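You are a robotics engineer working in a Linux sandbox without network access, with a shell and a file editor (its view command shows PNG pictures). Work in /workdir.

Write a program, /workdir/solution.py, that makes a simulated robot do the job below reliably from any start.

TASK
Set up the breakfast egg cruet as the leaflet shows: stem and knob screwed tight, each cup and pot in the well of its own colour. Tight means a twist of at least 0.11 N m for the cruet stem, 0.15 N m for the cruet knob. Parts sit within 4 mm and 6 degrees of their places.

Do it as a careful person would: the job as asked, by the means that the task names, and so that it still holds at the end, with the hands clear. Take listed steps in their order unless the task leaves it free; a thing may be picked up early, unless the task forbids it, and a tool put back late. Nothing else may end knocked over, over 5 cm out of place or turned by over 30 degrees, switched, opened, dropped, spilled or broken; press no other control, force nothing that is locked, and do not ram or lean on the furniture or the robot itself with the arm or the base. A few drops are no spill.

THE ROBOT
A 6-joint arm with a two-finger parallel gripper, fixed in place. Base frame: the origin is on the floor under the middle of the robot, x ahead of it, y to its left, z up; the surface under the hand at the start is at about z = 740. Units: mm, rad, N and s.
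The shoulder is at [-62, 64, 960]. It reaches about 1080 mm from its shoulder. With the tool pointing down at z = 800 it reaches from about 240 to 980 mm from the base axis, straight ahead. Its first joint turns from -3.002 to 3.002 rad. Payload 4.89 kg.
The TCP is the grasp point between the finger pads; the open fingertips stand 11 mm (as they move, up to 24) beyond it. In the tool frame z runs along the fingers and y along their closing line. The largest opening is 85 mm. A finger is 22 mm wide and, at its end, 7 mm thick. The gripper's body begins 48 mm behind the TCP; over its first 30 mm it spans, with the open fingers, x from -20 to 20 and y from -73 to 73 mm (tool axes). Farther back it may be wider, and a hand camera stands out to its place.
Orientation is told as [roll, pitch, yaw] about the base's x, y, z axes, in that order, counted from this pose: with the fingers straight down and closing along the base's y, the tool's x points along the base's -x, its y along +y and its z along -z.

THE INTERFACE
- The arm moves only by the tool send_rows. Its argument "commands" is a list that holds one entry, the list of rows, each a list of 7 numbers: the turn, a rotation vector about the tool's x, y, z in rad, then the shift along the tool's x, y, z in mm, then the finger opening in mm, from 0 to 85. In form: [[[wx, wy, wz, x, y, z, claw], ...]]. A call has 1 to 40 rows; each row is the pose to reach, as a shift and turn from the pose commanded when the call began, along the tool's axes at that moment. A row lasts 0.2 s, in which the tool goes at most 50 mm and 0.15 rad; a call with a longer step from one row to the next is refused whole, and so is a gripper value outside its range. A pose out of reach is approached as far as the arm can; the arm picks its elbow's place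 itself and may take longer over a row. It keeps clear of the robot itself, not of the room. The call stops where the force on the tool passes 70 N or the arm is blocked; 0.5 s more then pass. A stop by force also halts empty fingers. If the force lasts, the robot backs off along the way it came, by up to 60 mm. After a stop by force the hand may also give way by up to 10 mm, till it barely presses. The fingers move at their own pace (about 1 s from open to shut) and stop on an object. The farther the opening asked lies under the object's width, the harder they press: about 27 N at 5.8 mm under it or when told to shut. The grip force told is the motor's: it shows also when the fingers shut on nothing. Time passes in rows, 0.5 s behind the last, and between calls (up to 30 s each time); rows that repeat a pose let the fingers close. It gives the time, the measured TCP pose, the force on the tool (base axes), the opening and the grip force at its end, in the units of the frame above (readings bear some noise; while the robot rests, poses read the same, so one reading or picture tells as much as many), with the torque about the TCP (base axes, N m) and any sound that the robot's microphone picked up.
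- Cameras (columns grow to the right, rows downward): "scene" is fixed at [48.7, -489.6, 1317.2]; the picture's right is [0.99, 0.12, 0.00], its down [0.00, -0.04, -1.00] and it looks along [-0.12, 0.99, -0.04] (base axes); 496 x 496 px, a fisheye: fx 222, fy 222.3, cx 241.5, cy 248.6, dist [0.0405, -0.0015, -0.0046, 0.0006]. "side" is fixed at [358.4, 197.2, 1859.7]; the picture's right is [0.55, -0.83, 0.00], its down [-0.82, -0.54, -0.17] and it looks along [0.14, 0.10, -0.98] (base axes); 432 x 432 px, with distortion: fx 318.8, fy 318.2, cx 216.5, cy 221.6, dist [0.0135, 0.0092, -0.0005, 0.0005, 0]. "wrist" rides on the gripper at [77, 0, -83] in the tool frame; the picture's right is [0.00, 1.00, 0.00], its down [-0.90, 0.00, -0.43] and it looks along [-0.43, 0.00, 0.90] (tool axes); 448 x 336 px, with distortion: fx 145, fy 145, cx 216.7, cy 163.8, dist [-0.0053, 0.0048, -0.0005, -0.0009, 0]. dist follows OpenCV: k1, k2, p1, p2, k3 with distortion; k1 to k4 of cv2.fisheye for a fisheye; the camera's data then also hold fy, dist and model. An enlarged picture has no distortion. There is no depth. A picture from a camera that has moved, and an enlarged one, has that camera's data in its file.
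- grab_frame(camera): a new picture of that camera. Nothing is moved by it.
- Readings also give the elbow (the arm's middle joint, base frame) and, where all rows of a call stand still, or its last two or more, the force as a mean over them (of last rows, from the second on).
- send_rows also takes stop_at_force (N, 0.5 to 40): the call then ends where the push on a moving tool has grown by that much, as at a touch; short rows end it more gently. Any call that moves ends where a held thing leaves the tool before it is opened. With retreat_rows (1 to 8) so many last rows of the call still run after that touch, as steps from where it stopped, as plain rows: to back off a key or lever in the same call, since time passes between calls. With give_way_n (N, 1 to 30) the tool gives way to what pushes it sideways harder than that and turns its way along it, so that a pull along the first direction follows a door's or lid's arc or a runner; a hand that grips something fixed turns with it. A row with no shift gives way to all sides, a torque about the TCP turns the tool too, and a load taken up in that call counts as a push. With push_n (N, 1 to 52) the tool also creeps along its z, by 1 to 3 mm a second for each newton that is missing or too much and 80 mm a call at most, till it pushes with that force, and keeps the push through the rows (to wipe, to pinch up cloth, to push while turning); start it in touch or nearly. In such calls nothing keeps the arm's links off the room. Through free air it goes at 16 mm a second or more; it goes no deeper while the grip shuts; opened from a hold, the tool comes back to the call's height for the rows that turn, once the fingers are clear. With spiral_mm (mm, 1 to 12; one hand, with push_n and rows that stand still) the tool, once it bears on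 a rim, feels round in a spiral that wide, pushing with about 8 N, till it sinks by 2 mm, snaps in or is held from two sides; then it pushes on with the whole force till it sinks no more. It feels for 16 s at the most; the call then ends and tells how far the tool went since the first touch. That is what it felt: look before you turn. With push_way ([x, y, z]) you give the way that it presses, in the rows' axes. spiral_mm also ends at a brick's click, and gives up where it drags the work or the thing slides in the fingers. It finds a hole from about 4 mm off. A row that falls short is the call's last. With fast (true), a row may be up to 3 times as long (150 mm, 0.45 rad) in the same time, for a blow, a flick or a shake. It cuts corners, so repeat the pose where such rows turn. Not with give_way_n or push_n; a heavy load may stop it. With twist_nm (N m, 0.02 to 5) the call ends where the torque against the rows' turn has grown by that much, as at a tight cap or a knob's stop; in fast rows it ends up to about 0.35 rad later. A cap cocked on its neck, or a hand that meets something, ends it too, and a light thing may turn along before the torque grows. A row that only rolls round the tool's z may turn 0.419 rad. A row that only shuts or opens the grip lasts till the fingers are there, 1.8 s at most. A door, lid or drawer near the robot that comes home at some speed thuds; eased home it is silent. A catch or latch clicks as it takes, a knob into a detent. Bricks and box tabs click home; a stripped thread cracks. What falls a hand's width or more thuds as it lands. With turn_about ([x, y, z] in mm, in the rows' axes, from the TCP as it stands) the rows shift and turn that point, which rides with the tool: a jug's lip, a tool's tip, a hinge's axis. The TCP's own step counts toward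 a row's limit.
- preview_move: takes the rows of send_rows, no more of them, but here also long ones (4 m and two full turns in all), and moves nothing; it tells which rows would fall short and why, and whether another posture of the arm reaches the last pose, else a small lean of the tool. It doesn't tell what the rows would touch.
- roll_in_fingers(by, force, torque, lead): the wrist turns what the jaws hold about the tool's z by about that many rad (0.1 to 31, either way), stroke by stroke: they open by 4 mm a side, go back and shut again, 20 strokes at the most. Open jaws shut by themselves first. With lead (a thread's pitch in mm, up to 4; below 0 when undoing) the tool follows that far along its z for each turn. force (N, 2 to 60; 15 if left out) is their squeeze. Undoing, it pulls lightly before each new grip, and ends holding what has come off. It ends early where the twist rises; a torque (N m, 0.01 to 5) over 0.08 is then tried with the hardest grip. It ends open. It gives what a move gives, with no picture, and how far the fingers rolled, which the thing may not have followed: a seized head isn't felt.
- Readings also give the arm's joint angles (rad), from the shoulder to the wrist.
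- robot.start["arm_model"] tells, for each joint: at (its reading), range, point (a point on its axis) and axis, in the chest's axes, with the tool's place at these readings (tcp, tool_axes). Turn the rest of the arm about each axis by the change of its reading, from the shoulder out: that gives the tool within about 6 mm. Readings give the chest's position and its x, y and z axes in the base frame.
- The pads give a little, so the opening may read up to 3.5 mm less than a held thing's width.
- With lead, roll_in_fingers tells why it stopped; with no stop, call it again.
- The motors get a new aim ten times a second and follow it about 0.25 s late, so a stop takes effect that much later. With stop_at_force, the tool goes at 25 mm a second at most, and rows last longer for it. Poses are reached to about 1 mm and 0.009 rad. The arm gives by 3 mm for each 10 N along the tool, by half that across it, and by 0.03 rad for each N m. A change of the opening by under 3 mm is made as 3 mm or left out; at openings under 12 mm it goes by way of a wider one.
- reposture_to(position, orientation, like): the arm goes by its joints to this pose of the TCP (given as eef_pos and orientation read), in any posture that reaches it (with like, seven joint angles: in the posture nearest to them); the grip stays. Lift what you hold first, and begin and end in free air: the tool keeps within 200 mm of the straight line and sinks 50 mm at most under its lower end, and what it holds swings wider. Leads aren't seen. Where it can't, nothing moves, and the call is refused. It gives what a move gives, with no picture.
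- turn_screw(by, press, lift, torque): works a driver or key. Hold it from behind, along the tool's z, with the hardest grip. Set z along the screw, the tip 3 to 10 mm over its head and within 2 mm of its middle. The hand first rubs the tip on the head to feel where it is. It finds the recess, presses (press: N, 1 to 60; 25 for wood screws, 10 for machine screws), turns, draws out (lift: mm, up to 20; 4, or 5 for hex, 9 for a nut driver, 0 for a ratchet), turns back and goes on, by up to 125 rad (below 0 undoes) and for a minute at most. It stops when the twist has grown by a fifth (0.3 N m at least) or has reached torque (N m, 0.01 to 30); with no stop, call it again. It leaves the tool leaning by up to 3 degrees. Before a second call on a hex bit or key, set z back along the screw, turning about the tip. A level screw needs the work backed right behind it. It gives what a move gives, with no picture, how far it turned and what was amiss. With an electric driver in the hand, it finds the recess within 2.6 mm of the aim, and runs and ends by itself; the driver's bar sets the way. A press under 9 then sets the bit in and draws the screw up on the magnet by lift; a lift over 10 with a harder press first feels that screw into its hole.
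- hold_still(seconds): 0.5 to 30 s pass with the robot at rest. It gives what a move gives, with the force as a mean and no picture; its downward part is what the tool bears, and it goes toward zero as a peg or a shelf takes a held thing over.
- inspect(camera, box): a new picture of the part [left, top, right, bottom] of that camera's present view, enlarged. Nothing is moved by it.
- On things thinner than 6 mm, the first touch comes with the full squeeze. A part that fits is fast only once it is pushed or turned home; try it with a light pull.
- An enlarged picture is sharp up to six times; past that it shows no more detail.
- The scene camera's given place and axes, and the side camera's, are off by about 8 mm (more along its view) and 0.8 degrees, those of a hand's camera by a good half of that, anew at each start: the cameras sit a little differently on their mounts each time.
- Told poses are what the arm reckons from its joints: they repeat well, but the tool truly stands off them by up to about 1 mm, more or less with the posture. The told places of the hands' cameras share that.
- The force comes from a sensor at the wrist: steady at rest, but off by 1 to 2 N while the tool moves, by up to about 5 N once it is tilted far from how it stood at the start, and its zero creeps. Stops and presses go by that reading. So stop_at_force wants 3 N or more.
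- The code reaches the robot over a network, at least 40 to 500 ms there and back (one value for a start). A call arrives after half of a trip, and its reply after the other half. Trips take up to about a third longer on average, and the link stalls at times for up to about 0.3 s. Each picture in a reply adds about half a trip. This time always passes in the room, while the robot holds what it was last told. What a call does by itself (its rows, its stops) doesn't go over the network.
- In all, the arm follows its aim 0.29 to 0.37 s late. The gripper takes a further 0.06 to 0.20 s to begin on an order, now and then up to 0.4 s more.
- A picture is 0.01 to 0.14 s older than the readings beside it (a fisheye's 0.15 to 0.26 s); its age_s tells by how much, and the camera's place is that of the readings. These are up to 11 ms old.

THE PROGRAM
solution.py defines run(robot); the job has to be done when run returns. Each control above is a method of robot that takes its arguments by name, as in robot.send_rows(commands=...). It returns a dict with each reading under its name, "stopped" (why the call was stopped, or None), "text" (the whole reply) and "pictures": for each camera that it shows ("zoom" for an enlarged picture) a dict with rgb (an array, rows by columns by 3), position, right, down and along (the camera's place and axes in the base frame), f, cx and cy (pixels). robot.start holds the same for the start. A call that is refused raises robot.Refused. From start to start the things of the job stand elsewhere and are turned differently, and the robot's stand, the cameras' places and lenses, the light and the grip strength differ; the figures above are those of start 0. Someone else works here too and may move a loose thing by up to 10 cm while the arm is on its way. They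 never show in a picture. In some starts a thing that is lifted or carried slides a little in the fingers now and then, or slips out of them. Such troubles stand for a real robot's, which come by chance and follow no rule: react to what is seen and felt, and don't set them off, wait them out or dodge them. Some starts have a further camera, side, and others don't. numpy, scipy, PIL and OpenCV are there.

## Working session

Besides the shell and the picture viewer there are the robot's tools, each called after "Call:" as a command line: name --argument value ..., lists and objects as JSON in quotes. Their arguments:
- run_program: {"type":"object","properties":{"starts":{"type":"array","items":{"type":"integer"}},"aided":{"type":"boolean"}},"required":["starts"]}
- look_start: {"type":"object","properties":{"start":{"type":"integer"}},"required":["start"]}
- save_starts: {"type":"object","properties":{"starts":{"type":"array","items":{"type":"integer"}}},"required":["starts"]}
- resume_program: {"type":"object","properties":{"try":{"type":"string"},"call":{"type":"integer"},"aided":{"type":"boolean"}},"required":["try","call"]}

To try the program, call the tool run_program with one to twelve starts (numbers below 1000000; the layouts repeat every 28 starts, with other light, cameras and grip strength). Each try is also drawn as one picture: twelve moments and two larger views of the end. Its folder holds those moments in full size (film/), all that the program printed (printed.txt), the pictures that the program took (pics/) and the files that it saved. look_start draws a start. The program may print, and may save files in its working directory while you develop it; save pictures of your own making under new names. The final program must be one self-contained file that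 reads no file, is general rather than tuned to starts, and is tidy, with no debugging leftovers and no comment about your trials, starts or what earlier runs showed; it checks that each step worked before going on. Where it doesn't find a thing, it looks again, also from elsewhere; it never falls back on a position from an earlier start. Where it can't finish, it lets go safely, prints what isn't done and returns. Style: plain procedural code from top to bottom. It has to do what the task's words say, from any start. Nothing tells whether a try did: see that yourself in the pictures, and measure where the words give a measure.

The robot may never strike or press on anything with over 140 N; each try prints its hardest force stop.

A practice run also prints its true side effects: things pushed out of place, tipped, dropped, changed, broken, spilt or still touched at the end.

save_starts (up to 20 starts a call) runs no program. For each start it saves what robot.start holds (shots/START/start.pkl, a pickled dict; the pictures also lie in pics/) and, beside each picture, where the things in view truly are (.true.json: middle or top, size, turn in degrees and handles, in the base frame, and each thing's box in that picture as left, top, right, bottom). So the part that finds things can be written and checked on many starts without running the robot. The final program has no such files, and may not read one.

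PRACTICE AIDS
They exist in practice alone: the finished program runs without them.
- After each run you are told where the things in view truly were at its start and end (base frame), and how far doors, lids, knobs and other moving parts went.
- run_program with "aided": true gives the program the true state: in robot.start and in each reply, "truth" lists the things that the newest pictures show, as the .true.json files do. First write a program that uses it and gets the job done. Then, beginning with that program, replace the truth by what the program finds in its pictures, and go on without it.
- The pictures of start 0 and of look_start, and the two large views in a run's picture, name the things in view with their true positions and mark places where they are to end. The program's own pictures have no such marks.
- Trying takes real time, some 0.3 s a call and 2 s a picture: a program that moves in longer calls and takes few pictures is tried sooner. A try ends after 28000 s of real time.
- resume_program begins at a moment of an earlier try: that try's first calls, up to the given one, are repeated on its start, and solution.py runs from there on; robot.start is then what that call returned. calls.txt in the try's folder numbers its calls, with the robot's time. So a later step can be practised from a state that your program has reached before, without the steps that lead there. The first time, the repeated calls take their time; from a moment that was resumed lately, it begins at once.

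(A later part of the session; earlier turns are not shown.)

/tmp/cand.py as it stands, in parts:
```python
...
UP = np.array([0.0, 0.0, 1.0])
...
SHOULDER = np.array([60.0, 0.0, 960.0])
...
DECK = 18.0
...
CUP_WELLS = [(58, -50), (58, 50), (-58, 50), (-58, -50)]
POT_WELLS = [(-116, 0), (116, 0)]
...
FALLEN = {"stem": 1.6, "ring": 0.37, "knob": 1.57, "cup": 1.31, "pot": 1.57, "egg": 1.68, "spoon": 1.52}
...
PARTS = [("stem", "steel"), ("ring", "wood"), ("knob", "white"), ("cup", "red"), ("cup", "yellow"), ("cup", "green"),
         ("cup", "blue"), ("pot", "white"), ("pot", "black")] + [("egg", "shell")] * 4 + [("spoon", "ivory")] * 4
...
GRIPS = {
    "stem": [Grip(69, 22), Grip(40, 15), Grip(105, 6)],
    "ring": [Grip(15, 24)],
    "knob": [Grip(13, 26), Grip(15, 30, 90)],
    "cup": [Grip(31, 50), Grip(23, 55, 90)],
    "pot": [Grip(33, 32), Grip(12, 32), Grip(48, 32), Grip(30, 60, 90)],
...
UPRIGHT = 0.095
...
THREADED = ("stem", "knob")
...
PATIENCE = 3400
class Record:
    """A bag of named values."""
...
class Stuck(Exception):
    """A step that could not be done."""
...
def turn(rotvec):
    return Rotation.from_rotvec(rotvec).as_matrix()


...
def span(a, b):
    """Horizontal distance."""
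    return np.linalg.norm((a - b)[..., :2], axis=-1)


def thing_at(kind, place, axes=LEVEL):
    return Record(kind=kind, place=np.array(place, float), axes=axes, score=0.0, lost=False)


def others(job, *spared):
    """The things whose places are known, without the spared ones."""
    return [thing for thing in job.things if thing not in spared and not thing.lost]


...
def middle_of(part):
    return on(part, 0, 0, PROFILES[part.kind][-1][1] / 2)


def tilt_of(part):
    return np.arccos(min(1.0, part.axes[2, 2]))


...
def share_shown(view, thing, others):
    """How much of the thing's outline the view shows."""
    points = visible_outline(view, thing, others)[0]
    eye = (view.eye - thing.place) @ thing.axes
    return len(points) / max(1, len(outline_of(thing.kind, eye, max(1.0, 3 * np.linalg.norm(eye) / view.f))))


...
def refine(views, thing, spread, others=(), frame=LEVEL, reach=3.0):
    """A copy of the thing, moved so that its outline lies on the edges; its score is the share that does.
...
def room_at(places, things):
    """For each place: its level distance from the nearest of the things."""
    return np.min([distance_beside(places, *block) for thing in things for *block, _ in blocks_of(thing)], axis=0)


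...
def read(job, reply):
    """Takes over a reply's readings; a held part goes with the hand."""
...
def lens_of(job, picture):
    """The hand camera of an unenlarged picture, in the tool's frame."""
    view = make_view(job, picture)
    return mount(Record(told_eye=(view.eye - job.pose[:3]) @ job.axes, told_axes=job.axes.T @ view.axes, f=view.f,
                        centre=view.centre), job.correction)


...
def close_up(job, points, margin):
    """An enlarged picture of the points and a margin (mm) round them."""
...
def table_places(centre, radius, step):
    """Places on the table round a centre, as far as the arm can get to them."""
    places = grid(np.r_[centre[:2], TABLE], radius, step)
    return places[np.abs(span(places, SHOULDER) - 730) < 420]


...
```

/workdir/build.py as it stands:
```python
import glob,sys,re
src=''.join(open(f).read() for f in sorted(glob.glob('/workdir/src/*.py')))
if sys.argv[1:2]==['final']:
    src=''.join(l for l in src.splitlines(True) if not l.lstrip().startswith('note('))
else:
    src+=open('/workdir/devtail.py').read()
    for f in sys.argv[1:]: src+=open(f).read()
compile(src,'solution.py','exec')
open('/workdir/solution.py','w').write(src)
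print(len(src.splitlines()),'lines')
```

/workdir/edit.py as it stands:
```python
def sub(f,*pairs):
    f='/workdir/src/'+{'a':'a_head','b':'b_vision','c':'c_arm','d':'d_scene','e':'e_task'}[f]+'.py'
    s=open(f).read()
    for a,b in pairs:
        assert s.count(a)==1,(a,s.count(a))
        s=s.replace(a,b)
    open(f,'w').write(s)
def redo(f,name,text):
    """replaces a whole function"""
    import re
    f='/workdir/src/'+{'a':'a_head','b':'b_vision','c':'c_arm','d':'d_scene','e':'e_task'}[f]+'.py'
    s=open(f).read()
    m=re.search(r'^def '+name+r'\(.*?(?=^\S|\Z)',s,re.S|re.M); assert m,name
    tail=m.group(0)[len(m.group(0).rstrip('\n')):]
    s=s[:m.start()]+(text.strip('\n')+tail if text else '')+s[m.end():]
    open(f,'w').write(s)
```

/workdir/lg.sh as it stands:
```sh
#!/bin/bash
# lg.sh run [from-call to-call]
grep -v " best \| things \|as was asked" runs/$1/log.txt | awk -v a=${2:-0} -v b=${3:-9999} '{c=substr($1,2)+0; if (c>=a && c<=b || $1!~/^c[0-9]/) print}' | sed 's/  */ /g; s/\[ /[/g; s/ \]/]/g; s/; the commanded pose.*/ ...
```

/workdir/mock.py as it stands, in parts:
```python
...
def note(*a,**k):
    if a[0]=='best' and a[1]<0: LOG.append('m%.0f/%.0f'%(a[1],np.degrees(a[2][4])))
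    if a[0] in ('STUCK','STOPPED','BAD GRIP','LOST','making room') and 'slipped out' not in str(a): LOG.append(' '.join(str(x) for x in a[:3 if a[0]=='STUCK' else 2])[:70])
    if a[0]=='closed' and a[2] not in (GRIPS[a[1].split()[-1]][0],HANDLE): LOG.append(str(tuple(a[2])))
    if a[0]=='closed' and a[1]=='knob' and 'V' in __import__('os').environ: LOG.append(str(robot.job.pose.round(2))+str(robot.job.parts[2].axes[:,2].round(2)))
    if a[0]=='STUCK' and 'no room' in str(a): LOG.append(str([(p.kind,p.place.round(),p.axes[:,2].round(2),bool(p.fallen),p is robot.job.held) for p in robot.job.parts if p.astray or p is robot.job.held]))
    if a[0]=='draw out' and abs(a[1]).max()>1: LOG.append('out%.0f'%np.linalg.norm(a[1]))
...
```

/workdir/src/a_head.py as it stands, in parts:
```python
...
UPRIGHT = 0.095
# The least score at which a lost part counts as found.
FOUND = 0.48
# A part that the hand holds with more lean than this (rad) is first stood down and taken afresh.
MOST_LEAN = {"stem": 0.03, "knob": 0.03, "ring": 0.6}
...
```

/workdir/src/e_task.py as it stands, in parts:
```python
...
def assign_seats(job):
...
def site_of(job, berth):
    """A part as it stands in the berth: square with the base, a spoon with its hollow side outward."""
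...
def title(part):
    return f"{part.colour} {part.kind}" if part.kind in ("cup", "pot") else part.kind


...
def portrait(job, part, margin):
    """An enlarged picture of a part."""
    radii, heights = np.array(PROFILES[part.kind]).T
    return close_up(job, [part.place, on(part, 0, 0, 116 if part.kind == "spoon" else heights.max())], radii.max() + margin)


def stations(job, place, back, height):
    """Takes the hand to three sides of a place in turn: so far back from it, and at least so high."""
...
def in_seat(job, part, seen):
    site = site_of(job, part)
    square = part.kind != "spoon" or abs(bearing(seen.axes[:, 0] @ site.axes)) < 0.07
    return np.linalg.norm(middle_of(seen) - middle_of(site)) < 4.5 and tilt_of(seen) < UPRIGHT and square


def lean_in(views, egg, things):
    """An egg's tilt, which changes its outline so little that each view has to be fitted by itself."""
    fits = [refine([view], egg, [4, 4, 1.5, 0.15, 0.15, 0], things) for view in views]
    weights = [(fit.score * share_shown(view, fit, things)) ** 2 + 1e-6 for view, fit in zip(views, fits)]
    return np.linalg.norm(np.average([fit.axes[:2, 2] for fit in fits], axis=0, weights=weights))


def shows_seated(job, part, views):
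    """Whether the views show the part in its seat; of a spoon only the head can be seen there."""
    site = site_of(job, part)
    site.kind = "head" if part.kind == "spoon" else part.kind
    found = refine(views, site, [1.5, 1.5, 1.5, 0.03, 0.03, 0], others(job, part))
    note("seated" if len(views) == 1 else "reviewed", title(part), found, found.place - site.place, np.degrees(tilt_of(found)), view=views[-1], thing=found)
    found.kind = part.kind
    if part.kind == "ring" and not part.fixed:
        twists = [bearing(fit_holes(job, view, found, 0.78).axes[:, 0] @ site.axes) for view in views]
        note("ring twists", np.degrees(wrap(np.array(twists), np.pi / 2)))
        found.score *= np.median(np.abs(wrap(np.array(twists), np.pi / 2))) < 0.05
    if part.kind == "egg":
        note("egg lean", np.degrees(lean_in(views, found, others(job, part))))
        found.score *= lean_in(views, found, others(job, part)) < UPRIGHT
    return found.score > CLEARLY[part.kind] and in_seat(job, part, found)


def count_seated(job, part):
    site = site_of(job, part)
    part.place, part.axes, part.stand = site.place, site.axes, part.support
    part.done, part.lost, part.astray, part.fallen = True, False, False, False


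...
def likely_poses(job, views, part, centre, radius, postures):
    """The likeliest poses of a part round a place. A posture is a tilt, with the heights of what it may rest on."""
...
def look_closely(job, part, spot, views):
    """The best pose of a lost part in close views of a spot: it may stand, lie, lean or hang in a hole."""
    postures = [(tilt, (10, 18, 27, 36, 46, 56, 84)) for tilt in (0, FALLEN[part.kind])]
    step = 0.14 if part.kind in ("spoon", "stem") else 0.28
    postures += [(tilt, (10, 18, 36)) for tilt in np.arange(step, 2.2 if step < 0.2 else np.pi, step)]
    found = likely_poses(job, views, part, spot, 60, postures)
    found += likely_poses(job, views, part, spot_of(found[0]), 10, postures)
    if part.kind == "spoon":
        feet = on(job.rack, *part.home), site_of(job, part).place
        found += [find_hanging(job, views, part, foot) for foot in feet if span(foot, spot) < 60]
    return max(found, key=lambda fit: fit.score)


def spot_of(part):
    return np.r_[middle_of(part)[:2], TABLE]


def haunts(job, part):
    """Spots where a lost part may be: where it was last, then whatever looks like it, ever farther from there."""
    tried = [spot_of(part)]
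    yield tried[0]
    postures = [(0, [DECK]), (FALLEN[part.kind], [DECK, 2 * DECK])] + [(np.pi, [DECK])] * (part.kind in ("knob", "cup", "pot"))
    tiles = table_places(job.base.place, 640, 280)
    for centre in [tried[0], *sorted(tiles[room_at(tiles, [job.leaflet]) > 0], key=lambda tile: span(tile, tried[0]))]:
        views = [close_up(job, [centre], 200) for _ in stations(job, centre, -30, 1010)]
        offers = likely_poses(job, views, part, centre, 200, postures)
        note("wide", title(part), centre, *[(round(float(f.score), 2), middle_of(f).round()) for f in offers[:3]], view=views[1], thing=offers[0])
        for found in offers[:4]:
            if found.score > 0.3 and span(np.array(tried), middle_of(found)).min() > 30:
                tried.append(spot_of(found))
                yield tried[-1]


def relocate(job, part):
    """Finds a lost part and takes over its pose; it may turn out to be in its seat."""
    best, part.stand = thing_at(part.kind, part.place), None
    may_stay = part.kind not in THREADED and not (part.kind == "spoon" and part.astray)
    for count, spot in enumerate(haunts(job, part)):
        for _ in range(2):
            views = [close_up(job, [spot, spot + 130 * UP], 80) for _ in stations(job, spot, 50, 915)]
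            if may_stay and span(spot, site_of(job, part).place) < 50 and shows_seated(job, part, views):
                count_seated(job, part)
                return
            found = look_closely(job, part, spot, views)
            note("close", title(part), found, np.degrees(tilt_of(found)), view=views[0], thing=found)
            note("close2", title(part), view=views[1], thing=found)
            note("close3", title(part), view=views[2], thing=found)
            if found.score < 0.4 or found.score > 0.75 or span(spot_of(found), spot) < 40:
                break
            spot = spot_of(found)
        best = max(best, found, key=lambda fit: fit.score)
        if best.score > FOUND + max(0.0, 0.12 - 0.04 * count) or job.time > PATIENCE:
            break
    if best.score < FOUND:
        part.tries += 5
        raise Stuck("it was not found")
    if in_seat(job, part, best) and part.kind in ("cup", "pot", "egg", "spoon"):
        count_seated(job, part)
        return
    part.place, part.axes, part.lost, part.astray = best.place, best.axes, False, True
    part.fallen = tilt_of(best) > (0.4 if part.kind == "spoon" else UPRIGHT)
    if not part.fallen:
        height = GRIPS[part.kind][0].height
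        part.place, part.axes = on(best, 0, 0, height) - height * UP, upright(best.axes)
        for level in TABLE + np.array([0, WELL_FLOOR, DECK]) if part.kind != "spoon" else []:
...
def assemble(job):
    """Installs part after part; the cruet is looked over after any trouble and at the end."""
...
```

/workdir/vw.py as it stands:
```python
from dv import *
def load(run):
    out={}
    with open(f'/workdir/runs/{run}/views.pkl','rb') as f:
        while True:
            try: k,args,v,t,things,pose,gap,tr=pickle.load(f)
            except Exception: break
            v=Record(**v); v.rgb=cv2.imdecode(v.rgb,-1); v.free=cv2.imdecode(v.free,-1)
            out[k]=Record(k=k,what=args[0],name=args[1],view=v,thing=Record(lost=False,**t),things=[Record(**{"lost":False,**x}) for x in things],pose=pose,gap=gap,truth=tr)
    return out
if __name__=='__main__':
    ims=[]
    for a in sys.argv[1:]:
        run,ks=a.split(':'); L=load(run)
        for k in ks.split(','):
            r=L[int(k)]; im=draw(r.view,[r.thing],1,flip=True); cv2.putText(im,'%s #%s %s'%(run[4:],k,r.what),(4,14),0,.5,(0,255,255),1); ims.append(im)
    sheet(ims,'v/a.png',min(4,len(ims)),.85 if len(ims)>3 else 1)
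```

```bash
cd /workdir; cat > /tmp/x.py <<'EOF'
from edit import *
redo('e','haunts','''
def haunts(job, part):
    """Spots where a lost part may be: where it was last, then whatever looks like it, area by area ever farther away."""
    tried = [spot_of(part)]
    yield tried[:1]
    postures = [(0, [DECK]), (FALLEN[part.kind], [DECK, 2 * DECK])] + [(np.pi, [DECK])] * (part.kind in ("knob", "cup", "pot"))
    tiles = table_places(job.base.place, 640, 280)
    for centre in [tried[0], *sorted(tiles[room_at(tiles, [job.leaflet]) > 0], key=lambda tile: span(tile, tried[0]))]:
        views = [close_up(job, [centre], 200) for _ in stations(job, centre, -30, 1010)]
        offers, known = likely_poses(job, views, part, centre, 200, postures), len(tried)
        note("wide", title(part), centre, *[(round(float(f.score), 2), middle_of(f).round()) for f in offers[:3]], view=views[1], thing=offers[0])
        for found in offers[:4]:
            if found.score > 0.3 and span(np.array(tried), middle_of(found)).min() > 30:
                tried.append(spot_of(found))
        yield tried[known:]


def examine(job, part, spot):
    """The best pose of a lost part at or near a spot; the part counts as done if it shows in its seat there."""
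    may_stay = part.kind not in THREADED and not (part.kind == "spoon" and part.astray)
    for _ in range(2):
        views = [close_up(job, [spot, spot + 130 * UP], 80) for _ in stations(job, spot, 50, 915)]
        if may_stay and span(spot, site_of(job, part).place) < 50 and shows_seated(job, part, views):
            count_seated(job, part)
            return site_of(job, part)
        found = look_closely(job, part, spot, views)
        note("close", title(part), found, np.degrees(tilt_of(found)), view=views[0], thing=found)
        note("close2", title(part), view=views[1], thing=found)
        note("close3", title(part), view=views[2], thing=found)
        if found.score < 0.4 or found.score > 0.75 or span(spot_of(found), spot) < 40:
            break
        spot = spot_of(found)
    return found


def track_down(job, part):
    """The likeliest pose of a lost part; the farther the search has gone, the less clear a find will do."""
    best = thing_at(part.kind, part.place)
    for count, spots in enumerate(haunts(job, part)):
        enough = np.interp(count, [0, 3], [CLEAR_FIND, FAIR_FIND])
        for spot in spots:
            if best.score < enough and not part.done:
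                best = max(best, examine(job, part, spot), key=lambda fit: fit.score)
        if best.score > enough or part.done or job.time > PATIENCE:
            break
    return best
''')
s=open('/workdir/src/e_task.py').read()
a=s.index('    best, part.stand = thing_at(part.kind, part.place), None\n'); b=s.index('    if in_seat(job, part, best) and part.kind in')
s=s[:a]+'''    part.stand = None
    best = track_down(job, part)
    if part.done:
        return
    if best.score < POOR_FIND:
        part.tries += 5
        raise Stuck("it was not found")
'''+s[b:]
open('/workdir/src/e_task.py','w').write(s)
sub('a',("""# The least score at which a lost part counts as found.
FOUND = 0.48
""","""# The scores at which a lost part counts as found: at once, after some searching, and when nothing better is on the table.
CLEAR_FIND, FAIR_FIND, POOR_FIND = 0.6, 0.48, 0.39
"""))
EOF
python3 -c "import sys; sys.path.insert(0,'/workdir'); exec(open('/tmp/x.py').read())"; grep -n "FOUND" src/*.py mock*.py dev_*.py; grep -n "def relocate" -A32 src/e_task.py; cat dev_inject.py; sed -n 1,200p mock.py
```

```text
469:def relocate(job, part):
470-    """Finds a lost part and takes over its pose; it may turn out to be in its seat."""
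471-    part.stand = None
472-    best = track_down(job, part)
473-    if part.done:
474-        return
475-    if best.score < POOR_FIND:
476-        part.tries += 5
477-        raise Stuck("it was not found")
478-    if in_seat(job, part, best) and part.kind in ("cup", "pot", "egg", "spoon"):
479-        count_seated(job, part)
480-        return
481-    part.place, part.axes, part.lost, part.astray = best.place, best.axes, False, True
482-    part.fallen = tilt_of(best) > (0.4 if part.kind == "spoon" else UPRIGHT)
483-    if not part.fallen:
484-        height = GRIPS[part.kind][0].height
485-        part.place, part.axes = on(best, 0, 0, height) - height * UP, upright(best.axes)
486-        for level in TABLE + np.array([0, WELL_FLOOR, DECK]) if part.kind != "spoon" else []:
487-            if abs(part.place[2] - level) < 3.5:
488-                part.place[2] = level
489-        for stand, seat in ((job.rack, part.home), (part.support, part.seat)) if part.kind == "spoon" else []:
490-            if span(part.place, on(stand, *seat)) < 5:
491-                part.stand = stand
492-
493-
494-# ---------------------------------------------------------------- picking and placing
495-
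496-def near(job, pose, shift, angle):
497-    return np.linalg.norm(job.pose[:3] - pose[:3]) < shift and np.abs(job.pose[3:] - pose[3:]).max() < angle
498-
499-
500-def withdraw(job):
501-    follow(job, [*line(job.pose, backed(job.pose, 75)), backed(job.pose, 75), backed(job.pose, 75)])


# drops made by opening the fingers, to test the recovery
_follow, _plan, _DROPS = follow, {}, 6


def follow(job, poses, **options):
    if _time.process_time() > 2400:
        raise RuntimeError("dev time cap")
    part = job.held
    if part and not part.fallen and abs(job.gap - part.grip.width) < 3:
        if not _plan:
            rng = _S.rng = np.random.default_rng(int(abs(job.base.place[0]) * 100))
            for k in rng.permutation(17)[:_DROPS]:
                _plan[k] = rng.choice(["lift", "travel", "lower"], p=[0.1, 0.7, 0.2] if k < 13 else [0.3, 0.5, 0.2])
            note("plan", str({int(k): str(v) for k, v in _plan.items()}))
        k = job.parts.index(part)
        phase = {12.0: "lift", 4.0: "lower", None: "travel"}.get(options.get("stop_at_force"))
        if phase and _plan.get(k) == phase and (phase != "travel" or len(poses) > 8 and len(poses) != 45):
            _plan[k] = None
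            n = int({"lift": _S.rng.uniform(0.5, 1), "travel": _S.rng.uniform(0.05, 0.98), "lower": _S.rng.uniform(0, 0.3)}[phase] * len(poses))
            if n > 10:
                _follow(job, poses[:n - 10], **options)
            batch = np.array(poses[max(0, n - 10):n + (3 if phase == "travel" else 1)])
            rows = np.c_[Rotation.from_matrix(job.axes.T @ tool_axes(batch)).as_rotvec(), (batch[:, :3] - job.pose[:3]) @ job.axes, np.full(len(batch), job.opening)]
            if phase == "travel":
                rows[-3:, 6] = part.grip.width + 14.0
            read(job, job.robot.send_rows(commands=[rows.tolist()], **options))
            opening = job.opening
            job.held = None
            set_opening(job, part.grip.width + 10)
            if phase != "travel":
                _follow(job, line(job.pose, shifted(job.pose, 45 * UP), 10.0))
            read(job, job.robot.hold_still(seconds=1.0))
            set_opening(job, opening)
            note("INJECTED", phase, title(part), part.place, job.gap)
            job.held, job.stopped = part, None
            check_grip(job)
            return False
    return _follow(job, poses, **options)
"""kinematic mock: control flow and planning with perfect sight, with random drops"""
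import dv,sys,traceback
from dv import *
G=dv.__dict__
LOG=[]
def note(*a,**k):
    if a[0]=='best' and a[1]<0: LOG.append('m%.0f/%.0f'%(a[1],np.degrees(a[2][4])))
    if a[0] in ('STUCK','STOPPED','BAD GRIP','LOST','making room') and 'slipped out' not in str(a): LOG.append(' '.join(str(x) for x in a[:3 if a[0]=='STUCK' else 2])[:70])
    if a[0]=='closed' and a[2] not in (GRIPS[a[1].split()[-1]][0],HANDLE): LOG.append(str(tuple(a[2])))
    if a[0]=='closed' and a[1]=='knob' and 'V' in __import__('os').environ: LOG.append(str(robot.job.pose.round(2))+str(robot.job.parts[2].axes[:,2].round(2)))
    if a[0]=='STUCK' and 'no room' in str(a): LOG.append(str([(p.kind,p.place.round(),p.axes[:,2].round(2),bool(p.fallen),p is robot.job.held) for p in robot.job.parts if p.astray or p is robot.job.held]))
    if a[0]=='draw out' and abs(a[1]).max()>1: LOG.append('out%.0f'%np.linalg.norm(a[1]))
G['note']=note
Record.force=0
G['print']=lambda t:LOG.append(t) if not t.startswith('Trouble') else None
_low=low_route
def low_(job,goal):
    r=_low(job,goal)
    if r is None: LOG.append('nolow '+job.held.kind)
    return r
G['low_route']=low_
class Robot:
    class Refused(Exception): pass
    def __init__(s,pose): s.p=pose[:3].copy(); s.R=tool_axes(pose); s.yaw=pose[3]; s.gap=85; s.held=None; s.rows=0
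    def reply(s,stopped=None):
        yaw=s.yaw+wrap(bearing(s.R[:,1])-np.pi/2-s.yaw); s.yaw=yaw
        return {'eef_pos':s.p.copy(),'orientation':Rotation.from_matrix(s.R@np.diag([-1.,1,-1])).as_euler('xyz'),'joint angles':[yaw,0],'finger_gap':s.gap,'stopped':stopped,'wrist_force':[0,0,0],'time_s':s.rows*.2}
    def hold_still(s,seconds): return s.reply()
    def roll_in_fingers(s,**k):
        t=s.held; s.held=None; s.gap=35; st=site_of(s.job,t.part); t.place,t.axes=st.place,st.axes; return s.reply('twist')
    def drop(s):
        t=s.held; s.held=None; s.gap=s.job.opening; k=t.kind
        for _ in range(200):
            tilt=FALLEN[k]*(rng.random()<.75 or k=='spoon')*(k!='ring'); tilt=np.pi-.01 if k in('cup','knob','pot') and rng.random()<.4 else tilt; ax=turn(rng.uniform(0,7)*UP)@turn([0,tilt,0])@turn(np.pi/2*UP)
            c=np.r_[(t.place if rng.random()<.4 else s.job.base.place)[:2]+rng.normal(0,45+_,2),TABLE]; q=thing_at(k,c+foot_height(k,tilt)*UP,ax)
            pts=np.array([on(q,0,0,h) for h in np.linspace(0,116 if k=='spoon' else PROFILES[k][-1][1],6)]); r=max(PROFILES[k])[0]
            oth=[o.true if hasattr(o,'true') else o for o in s.job.things if o is not t.part]
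            if room_at(pts,oth).min()>r+1 and (_>60 or rng.random()<.3): break
            b=np.abs((pts-s.job.base.place)@s.job.base.axes)
            if b[:,0].max()<125 and b[:,1].max()<70 and room_at(pts,[o for o in oth if o.kind not in('base','ring','knob') and not (o.kind=='spoon' and o.place[2]>780)]).min()>(4 if k=='spoon' else r): q.place[2]+=DECK; break
        t.place,t.axes=q.place,q.axes; LOG.append('[drop %s t%.0f r%.0f z%.0f room %.0f]'%(k,np.degrees(tilt),span(c,SHOULDER),q.place[2],room_at(pts,[o for o in oth if o.kind!='base' or q.place[2]<TABLE+foot_height(k,tilt)+1]).min()-r))
    def send_rows(s,commands,stop_at_force=None,twist_nm=None,**k):
        if twist_nm: return s.reply('the torque grew')
        p0,R0=s.p.copy(),s.R.copy(); assert len(commands[0])<=40
        for row in commands[0]:
            s.rows+=1
            p,R=p0+R0@row[3:6],R0@turn(np.array(row[:3]))
            assert np.linalg.norm(p-s.p)<=50 and Rotation.from_matrix(s.R.T@R).magnitude()<=.15,('step',np.linalg.norm(p-s.p),Rotation.from_matrix(s.R.T@R).magnitude())
            assert 0<=row[6]<=85
            t=s.held
            if t and stop_at_force:
                foot=p+R@t.rel[0]; st=site_of(s.job,t.part); floor=TABLE+foot_height(t.kind,tilt_of(t))
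                if span(foot,st.place)<5 and t.kind!='spoon':
                    floor=st.place[2]+t.part.rest
                    if t.kind in THREADED and t.place[2]<floor-.5 and p[2]>s.p[2]: return s.reply('force')
                if foot[2]<floor and p[2]<s.p[2]: return s.reply('force')
            s.p,s.R=p,R; s.reply()
            if t:
                t.place,t.axes=p+R@t.rel[0],R@t.rel[1]
                if row[6]>1 and row[6]>s.gap:
                    s.held=None; st=site_of(s.job,t.part)
                    if span(t.place,st.place)<5: t.place,t.axes=st.place,st.axes
                    elif t.kind=='spoon' and tilt_of(t)<.2: t.place=on(s.job.rack,*t.part.home)
                    elif tilt_of(t)<.2: t.place[2]=TABLE; t.axes=upright(t.axes)
                    else:
                        LOG.append('laid%.0f/%.0f'%(np.degrees(tilt_of(t)),np.degrees(s.job.pose[4]))); m=middle_of(t); f=FALLEN[t.kind] if tilt_of(t)<2.3 else np.pi-.01; t.axes=turn(bearing(t.axes[:,2])*UP)@turn([0,f,0])@turn(np.pi/2*UP); t.place=np.r_[(m-t.axes[:,2]*PROFILES[t.kind][-1][1]/2)[:2],TABLE+foot_height(t.kind,f)]
                elif not stop_at_force and not t.dropped and t.place[2]>800 and rng.random()<P: t.dropped=True; s.drop(); return s.reply('left')
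            if not s.held:
                s.gap=row[6]
                if row[6] in (0,37,41,47,50) and (row[6]==0 or s.job.opening<max(q.grip.width for q in s.job.parts if q.kind=='egg')):
                    pad=p+R[:,2]*18
                    for q in s.job.parts:
                        t=q.true
                        if not q.fixed and row[6]<q.grip.width and np.linalg.norm(on(t,0,0,q.grip.height)-pad)<14: s.held=t; s.gap=q.grip.width; t.rel=((t.place-p)@R,R.T@t.axes)
                        elif q.fixed and q.kind in THREADED and np.linalg.norm(on(t,0,0,q.grip.height)-pad)<14: s.gap=q.grip.width
        return s.reply()
def same(thing,score=.9): r=Record(**vars(thing)); r.score=score; return r
def confirm_(job,part):
    if np.linalg.norm(part.true.place-part.place)>9: part.lost=True; return False
    return True
G.update(look=lambda *a:None,refine=lambda v,t,*a,**k:same(t),search=lambda v,k,p,t,*a:thing_at(k,p[len(p)//2],t[len(t)//2]),confirm=confirm_,
  likely_poses=lambda job,v,part,c,r,p:[same(thing_at(part.kind,part.true.place,part.true.axes),.9 if span(middle_of(part.true),c)<r else .1)],find_hanging=lambda *a:thing_at('spoon',[0,0,0]),
  shows_seated=lambda job,part,v:in_seat(job,part,part.true))
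P=float(sys.argv[1])
for seed in map(int,sys.argv[2:]):
    s=seed%28; rng=np.random.default_rng(seed); LOG.clear(); t0=time.time()
    things=[Record(**{**t,'lost':False}) for t in pickle.load(open(f'v/things{s}.pkl','rb'))]
    base,leaf,rack,tray=things[:4]
    if rack.axes[:,1]@(rack.place-SHOULDER)<0: rack.axes=turn(np.pi*UP)@rack.axes
    robot=Robot(np.r_[base.place[:2]*.8,1150,bearing(base.place),0]); robot.start={**robot.reply(),'pictures':{'wrist':0}}
    G['lens_of']=lambda *a:Record(eye=np.array([77,0,-83.]),axes=LEVEL,f=145,centre=np.array([216,163]))
    def survey_(job):
        robot.job=job; job.base,job.leaflet,job.rack=base,leaf,rack; job.things=things[:4]+job.parts; pool=things[4:]
        job.wells=dict(zip(('red','yellow','green','blue','white','black'),CUP_WELLS+POT_WELLS))
        for p in job.parts[:-4]:
            t=[t for t in pool if t.kind==p.kind and t.colour==p.colour][0]; pool.remove(t); p.place,p.lost=np.r_[t.place[:2],TABLE],False
        for p,h in zip(job.parts[-4:],RACK_HOLES): p.home,p.axes,p.stand,p.lost=(*h,14),rack.axes,rack,False; p.place=on(rack,*p.home)
        for p in job.parts: p.true=thing_at(p.kind,p.place,p.axes); p.true.part=p; p.true.dropped=False
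        job.footprints=np.float32([t.place[:2] for t in job.things])
    G['survey']=survey_
    try: run(robot)
    except Exception: traceback.print_exc()
    print(seed,' '.join(l for l in LOG if not l.startswith('LOST')),'tries',[p.tries for p in robot.job.parts],'rows',robot.rows,'%.0fs'%(time.time()-t0),flush=True)
```

```bash
cd /workdir; cat > /tmp/x.py <<'EOF'
from edit import *
redo('e','lean_in','''
def fit_lean(views, egg, things):
    """The egg with its true tilt, which changes its outline so little that each view has to be fitted by itself."""
    fits = [refine([view], egg, [4, 4, 1.5, 0.15, 0.15, 0], things) for view in views]
    weights = [(fit.score * share_shown(view, fit, things)) ** 2 + 1e-6 for view, fit in zip(views, fits)]
    tip = turn(np.cross(egg.axes[:, 2], np.average([fit.axes[:, 2] for fit in fits], axis=0, weights=weights)))
    return Record(**{**vars(egg), "place": middle_of(egg) + tip @ (egg.place - middle_of(egg)), "axes": tip @ egg.axes})
''')
sub('e',("""        note("egg lean", np.degrees(lean_in(views, found, others(job, part))))
        found.score *= lean_in(views, found, others(job, part)) < UPRIGHT
""","""        found = fit_lean(views, found, others(job, part))
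        note("egg lean", np.degrees(tilt_of(found)))
"""),
("""    return max(found, key=lambda fit: fit.score)


def spot_of""","""    best = max(found, key=lambda fit: fit.score)
    return fit_lean(views, best, others(job, part)) if part.kind == "egg" and tilt_of(best) < 0.3 else best


def spot_of"""))
EOF
python3 -c "import sys; sys.path.insert(0,'/workdir'); exec(open('/tmp/x.py').read())"; cat dev_thread.py; sed -n 364,372p runs/029_start144/calls.txt; grep -E " base | things " runs/029_start144/log.txt | cut -c1-400
```

```text
def _run(robot):
    job = Record(robot=robot, parts=[], things=[], wells={}, held=None, handled=False, opening=0.0,
                 aim=thing_at("aim", SHOULDER), correction=np.zeros(6))
    read(job, robot.start)
    note("start", job.pose, job.force)
    part = Record(kind="stem", colour="steel", grip=GRIPS["stem"][0])
    take_hold(job, part, thing_at("stem", job.pose[:3] - 88 * UP))
    start_thread(job)
    note("still", load_on(job), job.pose)
    read(job, job.robot.roll_in_fingers(by=3, force=15, torque=0.06, lead=1.0))
    note("rolled", job.pose, job.force, job.stopped)
364 996.8 s inspect
365 999.2 s send_rows
366 1003.3 s send_rows
367 1004.5 s send_rows
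368 1006.0 s send_rows
369 1007.8 s send_rows
370 1008.0 s inspect
371 1013.8 s send_rows
372 1016.5 s send_rows
c21 t44 base <base [504.5 275.8 740. ] yaw 36.9 s 0.96> 0.15 [0.79 7.86 8.07 0.   0.   0.  ] 
c42 t72 things <base [504.5 275.8 740. ] yaw 36.9 s 0.96> <leaflet [690.  498.4 740. ] yaw 46.5 s 0.91> <rack [381.6 667.  740. ] yaw -55.6 s 0.79> <tray [711.4 165.2 740. ] yaw 45.0 s 0.93> <stem [784.5  87.7 740. ] yaw 0.0 s 0.00> <ring [880.6 245.  740. ] yaw 0.0 s 0.00> <knob [620.2  80.4 740. ] yaw 0.0 s 0.00> <cup [320.8 453.5 740. ] yaw 0.0 s 0.00> <cup [201.2 521.3 740. ] yaw 0.0 s 0.00> <
```

```bash
cd /workdir; export OMP_NUM_THREADS=1 OPENBLAS_NUM_THREADS=1; cat > t44.py <<'EOF'
from vw import *
r=load('029_start144')[78]; v=r.view
c=np.r_[(v.eye-v.told_eye)@v.told_axes,Rotation.from_matrix(v.told_axes.T@v.axes).as_rotvec()]
print(len(r.things),[t.kind for t in r.things])
T=[(t.kind,t.place.tolist(),t.axes.tolist()) for t in r.things]
open('dev_egg.py','w').write(f'''

def _run(robot):
    job = Record(robot=robot, parts=[], things=[], wells={{}}, held=None, handled=True, opening=52.0,
                 aim=thing_at("aim", SHOULDER), correction=np.array({c.tolist()}))
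    read(job, robot.start)
    job.lens = lens_of(job, robot.grab_frame(camera="wrist")["pictures"]["wrist"])
    T = [thing_at(k, p, np.array(a)) for k, p, a in {T}]
    job.base, job.leaflet, job.rack = T[:3]
    for (kind, colour), t in zip(PARTS, T[4:]):
        assert kind == t.kind
        job.parts.append(Record(kind=kind, colour=colour, grip=GRIPS[kind][0], place=t.place, axes=t.axes, score=0.0, stand=None,
                                lost=False, astray=False, fallen=False, done=False, fixed=False, slack=False, tries=0, failed=[]))
    job.things = T[:4] + job.parts
    job.footprints = np.float32([t.place[:2] for t in job.things])
    for p in job.parts[3:9]:
        q = (p.place - job.base.place) @ job.base.axes
        job.wells[p.colour] = min(CUP_WELLS + POT_WELLS, key=lambda w: np.hypot(*(q[:2] - w)))
    assign_seats(job)
    for p in job.parts[:10]:
        count_seated(job, p)
    for p in job.parts[:3]:
        p.fixed = True
    for p in job.parts[11:]:
        p.tries = 99
    egg = job.parts[10]
    ok = shows_seated(job, egg, [portrait(job, site_of(job, egg), 12)])
    note("ok", ok)
    egg.lost = True
    assemble(job)
    note("done", egg.done, egg.tries)
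''')
EOF
python3 t44.py; python3 build.py dev_egg.py
```

```text
21 ['base', 'leaflet', 'rack', 'tray', 'stem', 'ring', 'knob', 'cup', 'cup', 'cup', 'cup', 'pot', 'pot', 'egg', 'egg', 'egg', 'egg', 'spoon', 'spoon', 'spoon', 'spoon']
1929 lines
```

Call:
resume_program --try "029_start144" --call 369 --aided true

```text
start 144: the program ran to its end; ended at 1078 s after 61 calls; force stops 0; side effects: none; picture: runs/030_start144/film.png
truly, at the start (base frame, mm): cruet base middle [504.0, 276.0, 755.0], turned -143.0 degrees; spoon ring middle [881.0, 246.0, 750.0], turned 56.0 degrees; red egg cup middle [321.0, 454.0, 763.0], turned -93.0 degrees; boiled egg middle [844.0, 153.0, 768.0], turned 132.0 degrees; egg spoon middle [336.0, 735.0, 812.0], turned -56.0 degrees; yellow egg cup middle [201.0, 523.0, 763.0], turned 57.0 degrees; boiled egg middle [520.0, 86.0, 768.0], turned 149.0 degrees; egg spoon middle [366.0, 690.0, 812.0], turned -56.0 degrees; green egg cup middle [427.0, 434.0, 763.0], turned -37.0 degrees; boiled egg middle [867.0, 27.0, 768.0], turned 33.0 degrees; egg spoon middle [397.0, 646.0, 812.0], turned -56.0 degrees; blue egg cup middle [112.0, 550.0, 763.0], turned 139.0 degrees; boiled egg middle [939.0, 147.0, 768.0], turned 139.0 degrees; egg spoon middle [427.0, 601.0, 812.0], turned -56.0 degrees; salt pot middle [549.0, 784.0, 770.0], turned 30.0 degrees; pepper pot middle [135.0, 412.0, 770.0], turned -142.0 degrees
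truly, at the end (base frame, mm): cruet base middle [505.0, 276.0, 755.0], turned -143.0 degrees; spoon ring middle [505.0, 276.0, 858.0], turned 127.0 degrees; red egg cup middle [522.0, 350.0, 773.0], turned 139.0 degrees; boiled egg middle [489.0, 202.0, 804.0], turned -166.0 degrees; egg spoon middle [336.0, 735.0, 812.0], turned -56.0 degrees; yellow egg cup middle [428.0, 280.0, 773.0], turned 12.0 degrees; boiled egg middle [520.0, 86.0, 768.0], turned 149.0 degrees; egg spoon middle [366.0, 690.0, 812.0], turned -56.0 degrees; green egg cup middle [581.0, 272.0, 773.0], turned 83.0 degrees; boiled egg middle [867.0, 27.0, 768.0], turned 33.0 degrees; egg spoon middle [397.0, 646.0, 812.0], turned -56.0 degrees; blue egg cup middle [489.0, 202.0, 773.0], turned 132.0 degrees; boiled egg middle [581.0, 272.0, 804.0], turned -67.0 degrees; egg spoon middle [427.0, 601.0, 812.0], turned -56.0 degrees; salt pot middle [598.0, 346.0, 780.0], turned -14.0 degrees; pepper pot middle [412.0, 206.0, 780.0], turned 166.0 degrees
```

```bash
cd /workdir; cp final_025.py solution.py; ls -d runs/030*; ./lg.sh 030_start144 | cut -c1-200 | grep -v "reviewed [a-z]* \(cup\|pot\)"
```

```text
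runs/030_start144
c2 t0 seated egg <egg [581.9 272.1 777.8] yaw 37.3 s 0.68> [0.66 1.39 1.26] 2.66 #1 | [-0.5 1.1 -1.4] tilt 8 yaw -67.0
c2 t0 egg lean 8.03 
c2 t0 ok False 
c11 t1026 reviewed egg <egg [581.3 271.1 776.4] yaw 37.3 s 0.98> [0.07 0.32 -0.15] 0.55 #2 | [-0.1 1.1 -0.1] tilt 8 yaw -67.0
c11 t1026 egg lean 3.09 
c14 t1036 board <base [505.6 275.5 740] yaw 37.1 s 0.84> [0.79 0.07 0] #3 | [-0.6 0.5 0] tilt 0 yaw -143.0
c27 t1043 board <base [505.3 275.1 740] yaw 37.1 s 0.85> [-0.23 -0.35 0] #4 | [-0.3 0.9 0] tilt 0 yaw -143.0
c41 t1052 board <base [504.8 275.7 740] yaw 37.2 s 0.87> [-0.56 0.59 0] #5 | [0.2 0.3 0] tilt 0 yaw -143.0
c52 t1052 reviewed stem <stem [505.3 275.6 759] yaw 37.2 s 0.47> [0.51 -0.1 1.03] 0.10 #6 
c52 t1052 reviewed ring <ring [504.9 275.2 848] yaw 37.2 s 0.65> [0.1 -0.47 -0.04] 0.51 #7 | [0.1 0.7 0] tilt 0 yaw 127.0
c52 t1052 reviewed knob <knob [505.2 275.6 868.7] yaw 37.2 s 0.80> [0.41 -0.16 0.66] 0.26 #8 
c52 t1052 reviewed egg <egg [489 201 776.5] yaw 37.2 s 0.97> [0.23 0.2 0.02] 0.54 #15 | [-0.2 0.8 -0.2] tilt 0 yaw -166.0
c52 t1052 egg lean 0.77 
c52 t1052 reviewed egg <egg [581.3 271.6 777.6] yaw 37.2 s 0.72> [0.11 0.68 1.14] 1.70 #16 | [0.1 1.1 -1.3] tilt 8 yaw -67.0
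c52 t1052 egg lean 6.56 
c61 t1078 reviewed egg <egg [581.2 271.2 776.5] yaw 37.2 s 0.93> [-0.03 0.19 0.05] 0.68 #17 | [0 1.1 -0.2] tilt 8 yaw -67.0
c61 t1078 egg lean 3.61 
c61 t1078 done True 2 
c61 t1078 end; real seconds 2844.55 cpu 5.10 
```

```bash
cd /workdir; cat > /tmp/x.py <<'EOF'
from edit import *
sub('e',
("""    best = max(found, key=lambda fit: fit.score)
    return fit_lean(views, best, others(job, part)) if part.kind == "egg" and tilt_of(best) < 0.3 else best
""","""    return max(found, key=lambda fit: fit.score)
"""),
("""    best = thing_at(part.kind, part.place)
    for count, spots in""","""    best, site, known = thing_at(part.kind, part.place), site_of(job, part), others(job, part)
    if part.kind == "egg" and span(part.place, site.place) < 10:  # It may only lean in its cup, which takes close views to see.
        views = [portrait(job, site, 12) for _ in stations(job, site.place, 50, 915)]
        best = refine(views, fit_lean(views, site, known), [1.5, 1.5, 1.5, 0, 0, 0], known)
        note("leaning", best, np.degrees(tilt_of(best)), view=views[0], thing=best)
    for count, spots in"""))
EOF
python3 -c "import sys; sys.path.insert(0,'/workdir'); exec(open('/tmp/x.py').read())"; python3 build.py dev_egg.py
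```

```text
1932 lines
```

Call:
resume_program --try "029_start144" --call 369 --aided true

```text
start 144: the program ran to its end; ended at 1160 s after 92 calls; force stops 0; side effects: none; picture: runs/031_start144/film.png
truly, at the start (base frame, mm): cruet base middle [504.0, 276.0, 755.0], turned -143.0 degrees; spoon ring middle [881.0, 246.0, 750.0], turned 56.0 degrees; red egg cup middle [321.0, 454.0, 763.0], turned -93.0 degrees; boiled egg middle [844.0, 153.0, 768.0], turned 132.0 degrees; egg spoon middle [336.0, 735.0, 812.0], turned -56.0 degrees; yellow egg cup middle [201.0, 523.0, 763.0], turned 57.0 degrees; boiled egg middle [520.0, 86.0, 768.0], turned 149.0 degrees; egg spoon middle [366.0, 690.0, 812.0], turned -56.0 degrees; green egg cup middle [427.0, 434.0, 763.0], turned -37.0 degrees; boiled egg middle [867.0, 27.0, 768.0], turned 33.0 degrees; egg spoon middle [397.0, 646.0, 812.0], turned -56.0 degrees; blue egg cup middle [112.0, 550.0, 763.0], turned 139.0 degrees; boiled egg middle [939.0, 147.0, 768.0], turned 139.0 degrees; egg spoon middle [427.0, 601.0, 812.0], turned -56.0 degrees; salt pot middle [549.0, 784.0, 770.0], turned 30.0 degrees; pepper pot middle [135.0, 412.0, 770.0], turned -142.0 degrees
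truly, at the end (base frame, mm): cruet base middle [505.0, 276.0, 755.0], turned -143.0 degrees; spoon ring middle [505.0, 276.0, 858.0], turned 127.0 degrees; red egg cup middle [522.0, 350.0, 773.0], turned 139.0 degrees; boiled egg middle [489.0, 202.0, 804.0], turned -166.0 degrees; egg spoon middle [336.0, 735.0, 812.0], turned -56.0 degrees; yellow egg cup middle [428.0, 280.0, 773.0], turned 12.0 degrees; boiled egg middle [520.0, 86.0, 768.0], turned 149.0 degrees; egg spoon middle [366.0, 690.0, 812.0], turned -56.0 degrees; green egg cup middle [581.0, 272.0, 773.0], turned 83.0 degrees; boiled egg middle [867.0, 27.0, 768.0], turned 33.0 degrees; egg spoon middle [397.0, 646.0, 812.0], turned -56.0 degrees; blue egg cup middle [489.0, 202.0, 773.0], turned 132.0 degrees; boiled egg middle [581.0, 272.0, 804.0], turned 112.0 degrees; egg spoon middle [427.0, 601.0, 812.0], turned -56.0 degrees; salt pot middle [598.0, 346.0, 780.0], turned -14.0 degrees; pepper pot middle [413.0, 206.0, 780.0], turned 166.0 degrees
```

```bash
cd /workdir; cp final_025.py solution.py; ./lg.sh 031_start144 | cut -c1-200 | grep -v "reviewed [a-z]* \(cup\|pot\)"
```

```text
c2 t0 seated egg <egg [581.9 272.2 777.7] yaw 37.3 s 0.70> [0.68 1.41 1.22] 2.72 #1 | [-0.5 1.1 -1.4] tilt 8 yaw -67.0
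c2 t0 egg lean 8.01 
c2 t0 ok False 
c11 t1026 leaning <egg [582.2 274.2 777] yaw 37.1 s 0.82> 6.53 #2 | [0 0.8 -0.5] tilt 8 yaw -67.0
c13 t1036 confirm egg <egg [582.1 274.3 777.3] yaw 37.4 s 0.88> [-0.09 0.13 0.25] [0.16 0.28 -0.4] #3 | [0.1 0.6 -0.8] tilt 8 yaw -67.0
c16 t1046 closed egg Grip(height=20, width=42, skew=0) 41.10 [0.37 0.51 0.1 0 0] [-1 -1 0] False 
c17 t1048 draw out [0 0 0 0 0] 14.79 
c20 t1054 hold egg 41.10 0.23 [0 0 0] 0.88 [0 0 2.1] SLID #4 | [-0.6 -0.3 1.4] tilt 8 yaw -7.0
c24 t1064 lowered egg -0.81 [0.22 0.68 -0.81 0 0] [0.2 -1.5 0.6] 41.10 
c34 t1085 close egg <egg [398.1 455.6 739.8] yaw 120.1 s 0.98> 3.18 #5 | [-0.1 0.3 0.6] tilt 0 yaw -7.0
c34 t1085 close2 egg #6 | [-0.1 0.3 0.6] tilt 0 yaw -7.0
c34 t1085 close3 egg #7 | [-0.1 0.3 0.6] tilt 0 yaw -7.0
c36 t1105 confirm egg <egg [398.9 456.9 740.4] yaw 120.1 s 0.96> [0.08 0.51 0.42] [0.18 0.21 -0.27] #8 | [0.1 0.1 -0.1] tilt 0 yaw -7.0
c39 t1113 closed egg Grip(height=20, width=42, skew=0) 40.80 [0.15 0.18 0.38 0 0] [0 -1.5 0.1] False 
c40 t1113 taken egg <egg [398.4 456.6 740.4] yaw 120.1 s 0.92> [0.6 -0.06 0] #9 | [0.6 0.4 -0.1] tilt 0 yaw -7.0
c41 t1115 draw out [0 0 0 0 0] 25.20 
c44 t1124 hold egg 40.80 0.94 [0 0 0] 0.92 [0 0.1 0.6] #10 | [-1.2 0.1 -0.3] tilt 1 yaw 113.0
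c45 t1124 support green cup <cup [581.8 270.9 749.9] yaw 37.3 s 0.55> [0.56 0.18 -0.13] #11 | [-0.8 1.1 0.1] tilt 0 yaw 83.0
c47 t1131 lowered egg 3.84 [0.34 0.54 3.84 0 0] [-0.1 -0.9 0.5] 40.80 
c51 t1136 seated egg <egg [581.8 271 776.8] yaw 37.3 s 0.99> [-0.01 0.07 0.46] 0.50 #12 | [-1 1.1 -0.5] tilt 0 yaw 112.0
c51 t1136 egg lean 1.36 
c54 t1142 board <base [505.5 275.2 740] yaw 37.2 s 0.84> [0.76 -0.19 0] #13 | [-0.5 0.8 0] tilt 0 yaw -143.0
c67 t1149 board <base [505.5 275.2 740] yaw 37.1 s 0.88> [-0.03 -0.04 0] #14 | [-0.5 0.8 0] tilt 0 yaw -143.0
c81 t1158 board <base [504.7 275.7 740] yaw 37.2 s 0.88> [-0.78 0.57 0] #15 | [0.3 0.3 0] tilt 0 yaw -143.0
c92 t1158 reviewed stem <stem [505.3 275.6 758.8] yaw 37.2 s 0.53> [0.55 -0.13 0.79] 0.35 #16 
c92 t1158 reviewed ring <ring [504.7 275.2 848.1] yaw 37.2 s 0.60> [0.02 -0.56 0.05] 0.46 #17 | [0.2 0.7 -0.1] tilt 0 yaw 127.0
c92 t1158 reviewed knob <knob [505.2 275.7 868.7] yaw 37.2 s 0.73> [0.48 -0.05 0.72] 0.49 #18 
c92 t1158 reviewed egg <egg [488.9 201.1 776.5] yaw 37.2 s 0.82> [0.14 0.3 -0.03] 0.62 #25 | [-0.2 0.8 -0.2] tilt 0 yaw -166.0
c92 t1158 egg lean 0.67 
c92 t1158 reviewed egg <egg [581.3 271.2 776.3] yaw 37.2 s 0.83> [-0.43 0.07 -0.09] 0.28 #26 | [-0.3 0.9 0] tilt 0 yaw 112.0
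c92 t1158 egg lean 1.74 
c92 t1158 done True 2 
c92 t1158 end; real seconds 366.74 cpu 29.69 
```

```bash
cd /workdir; export OMP_NUM_THREADS=1 OPENBLAS_NUM_THREADS=1; sed -i "s/^G.update(look=/G.update(fit_lean=lambda v,e,t:[p for p in robot.job.parts if p.kind=='egg' and span(site_of(robot.job,p).place,e.place)<5][0].true,look=/" mock.py; (timeout 200 python3 mock.py 0.03 1 2 3 2>&1 | cut -c1-600 &  timeout 200 python3 mock.py 0.03 4 5 6 2>&1 | cut -c1-600; wait); python3 build.py final; python3 -m pyflakes solution.py 2>&1 | head; awk 'length > 130 {print FILENAME": "FNR": "length}' solution.py; grep -n "note\b" solution.py; cp solution.py final_032.py; cp -r src src_032
```

```text
1 [drop stem t0 r542 z758 room 56] [drop cup t0 r516 z758 room 26] [drop cup t75 r740 z756 room 13] [drop pot t179 r537 z818 room 7] laid109/-34 m-2/-50 m-2/-50 [drop egg t0 r582 z740 room 12] [drop egg t0 r792 z740 room 13] [drop egg t96 r501 z782 room 0] (27, 52, 60) laid96/12 laid96/0 Not done: stem, ring, knob, spoon, spoon, spoon, spoon. tries [16, 0, 0, 1, 1, 3, 4, 5, 1, 1, 3, 3, 6, 0, 0, 0, 0] rows 6295 109s
4 [drop stem t92 r572 z772 room 106] laid92/0 m-2/-52 m-2/-52 [drop cup t0 r528 z758 room 4] nolow pot [drop pot t0 r472 z758 room 8] [drop egg t96 r912 z764 room 11] laid96/8 [drop egg t0 r483 z740 room 24] Not done: stem, ring, knob, spoon, spoon, spoon, spoon. tries [16, 0, 0, 1, 1, 1, 3, 1, 3, 1, 5, 3, 1, 0, 0, 0, 0] rows 5193 82s
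5 [drop stem t0 r688 z758 room 103] [drop cup t75 r608 z774 room 79] m-2/-51 m-2/-51 [drop cup t179 r662 z804 room 23] laid110/-34 m-2/-51 m-2/-51 [drop pot t179 r586 z818 room 3] laid110/-34 m-2/-50 m-2/-50 [drop pot t0 r634 z740 room 34] [drop egg t96 r557 z764 room 4] laid96/-0 m-1/-48 m-1/-48 [drop egg t0 r577 z758 room 12] [drop egg t0 r609 z758 room 26] Not done: stem, ring, knob, spoon, spoon, spoon, spoon. tries [16, 0, 0, 1, 4, 1, 5, 5, 3, 5, 1, 3, 3, 0, 0, 0, 0] rows 6715 108s
1779 lines
python3.13: No module named pyflakes
```

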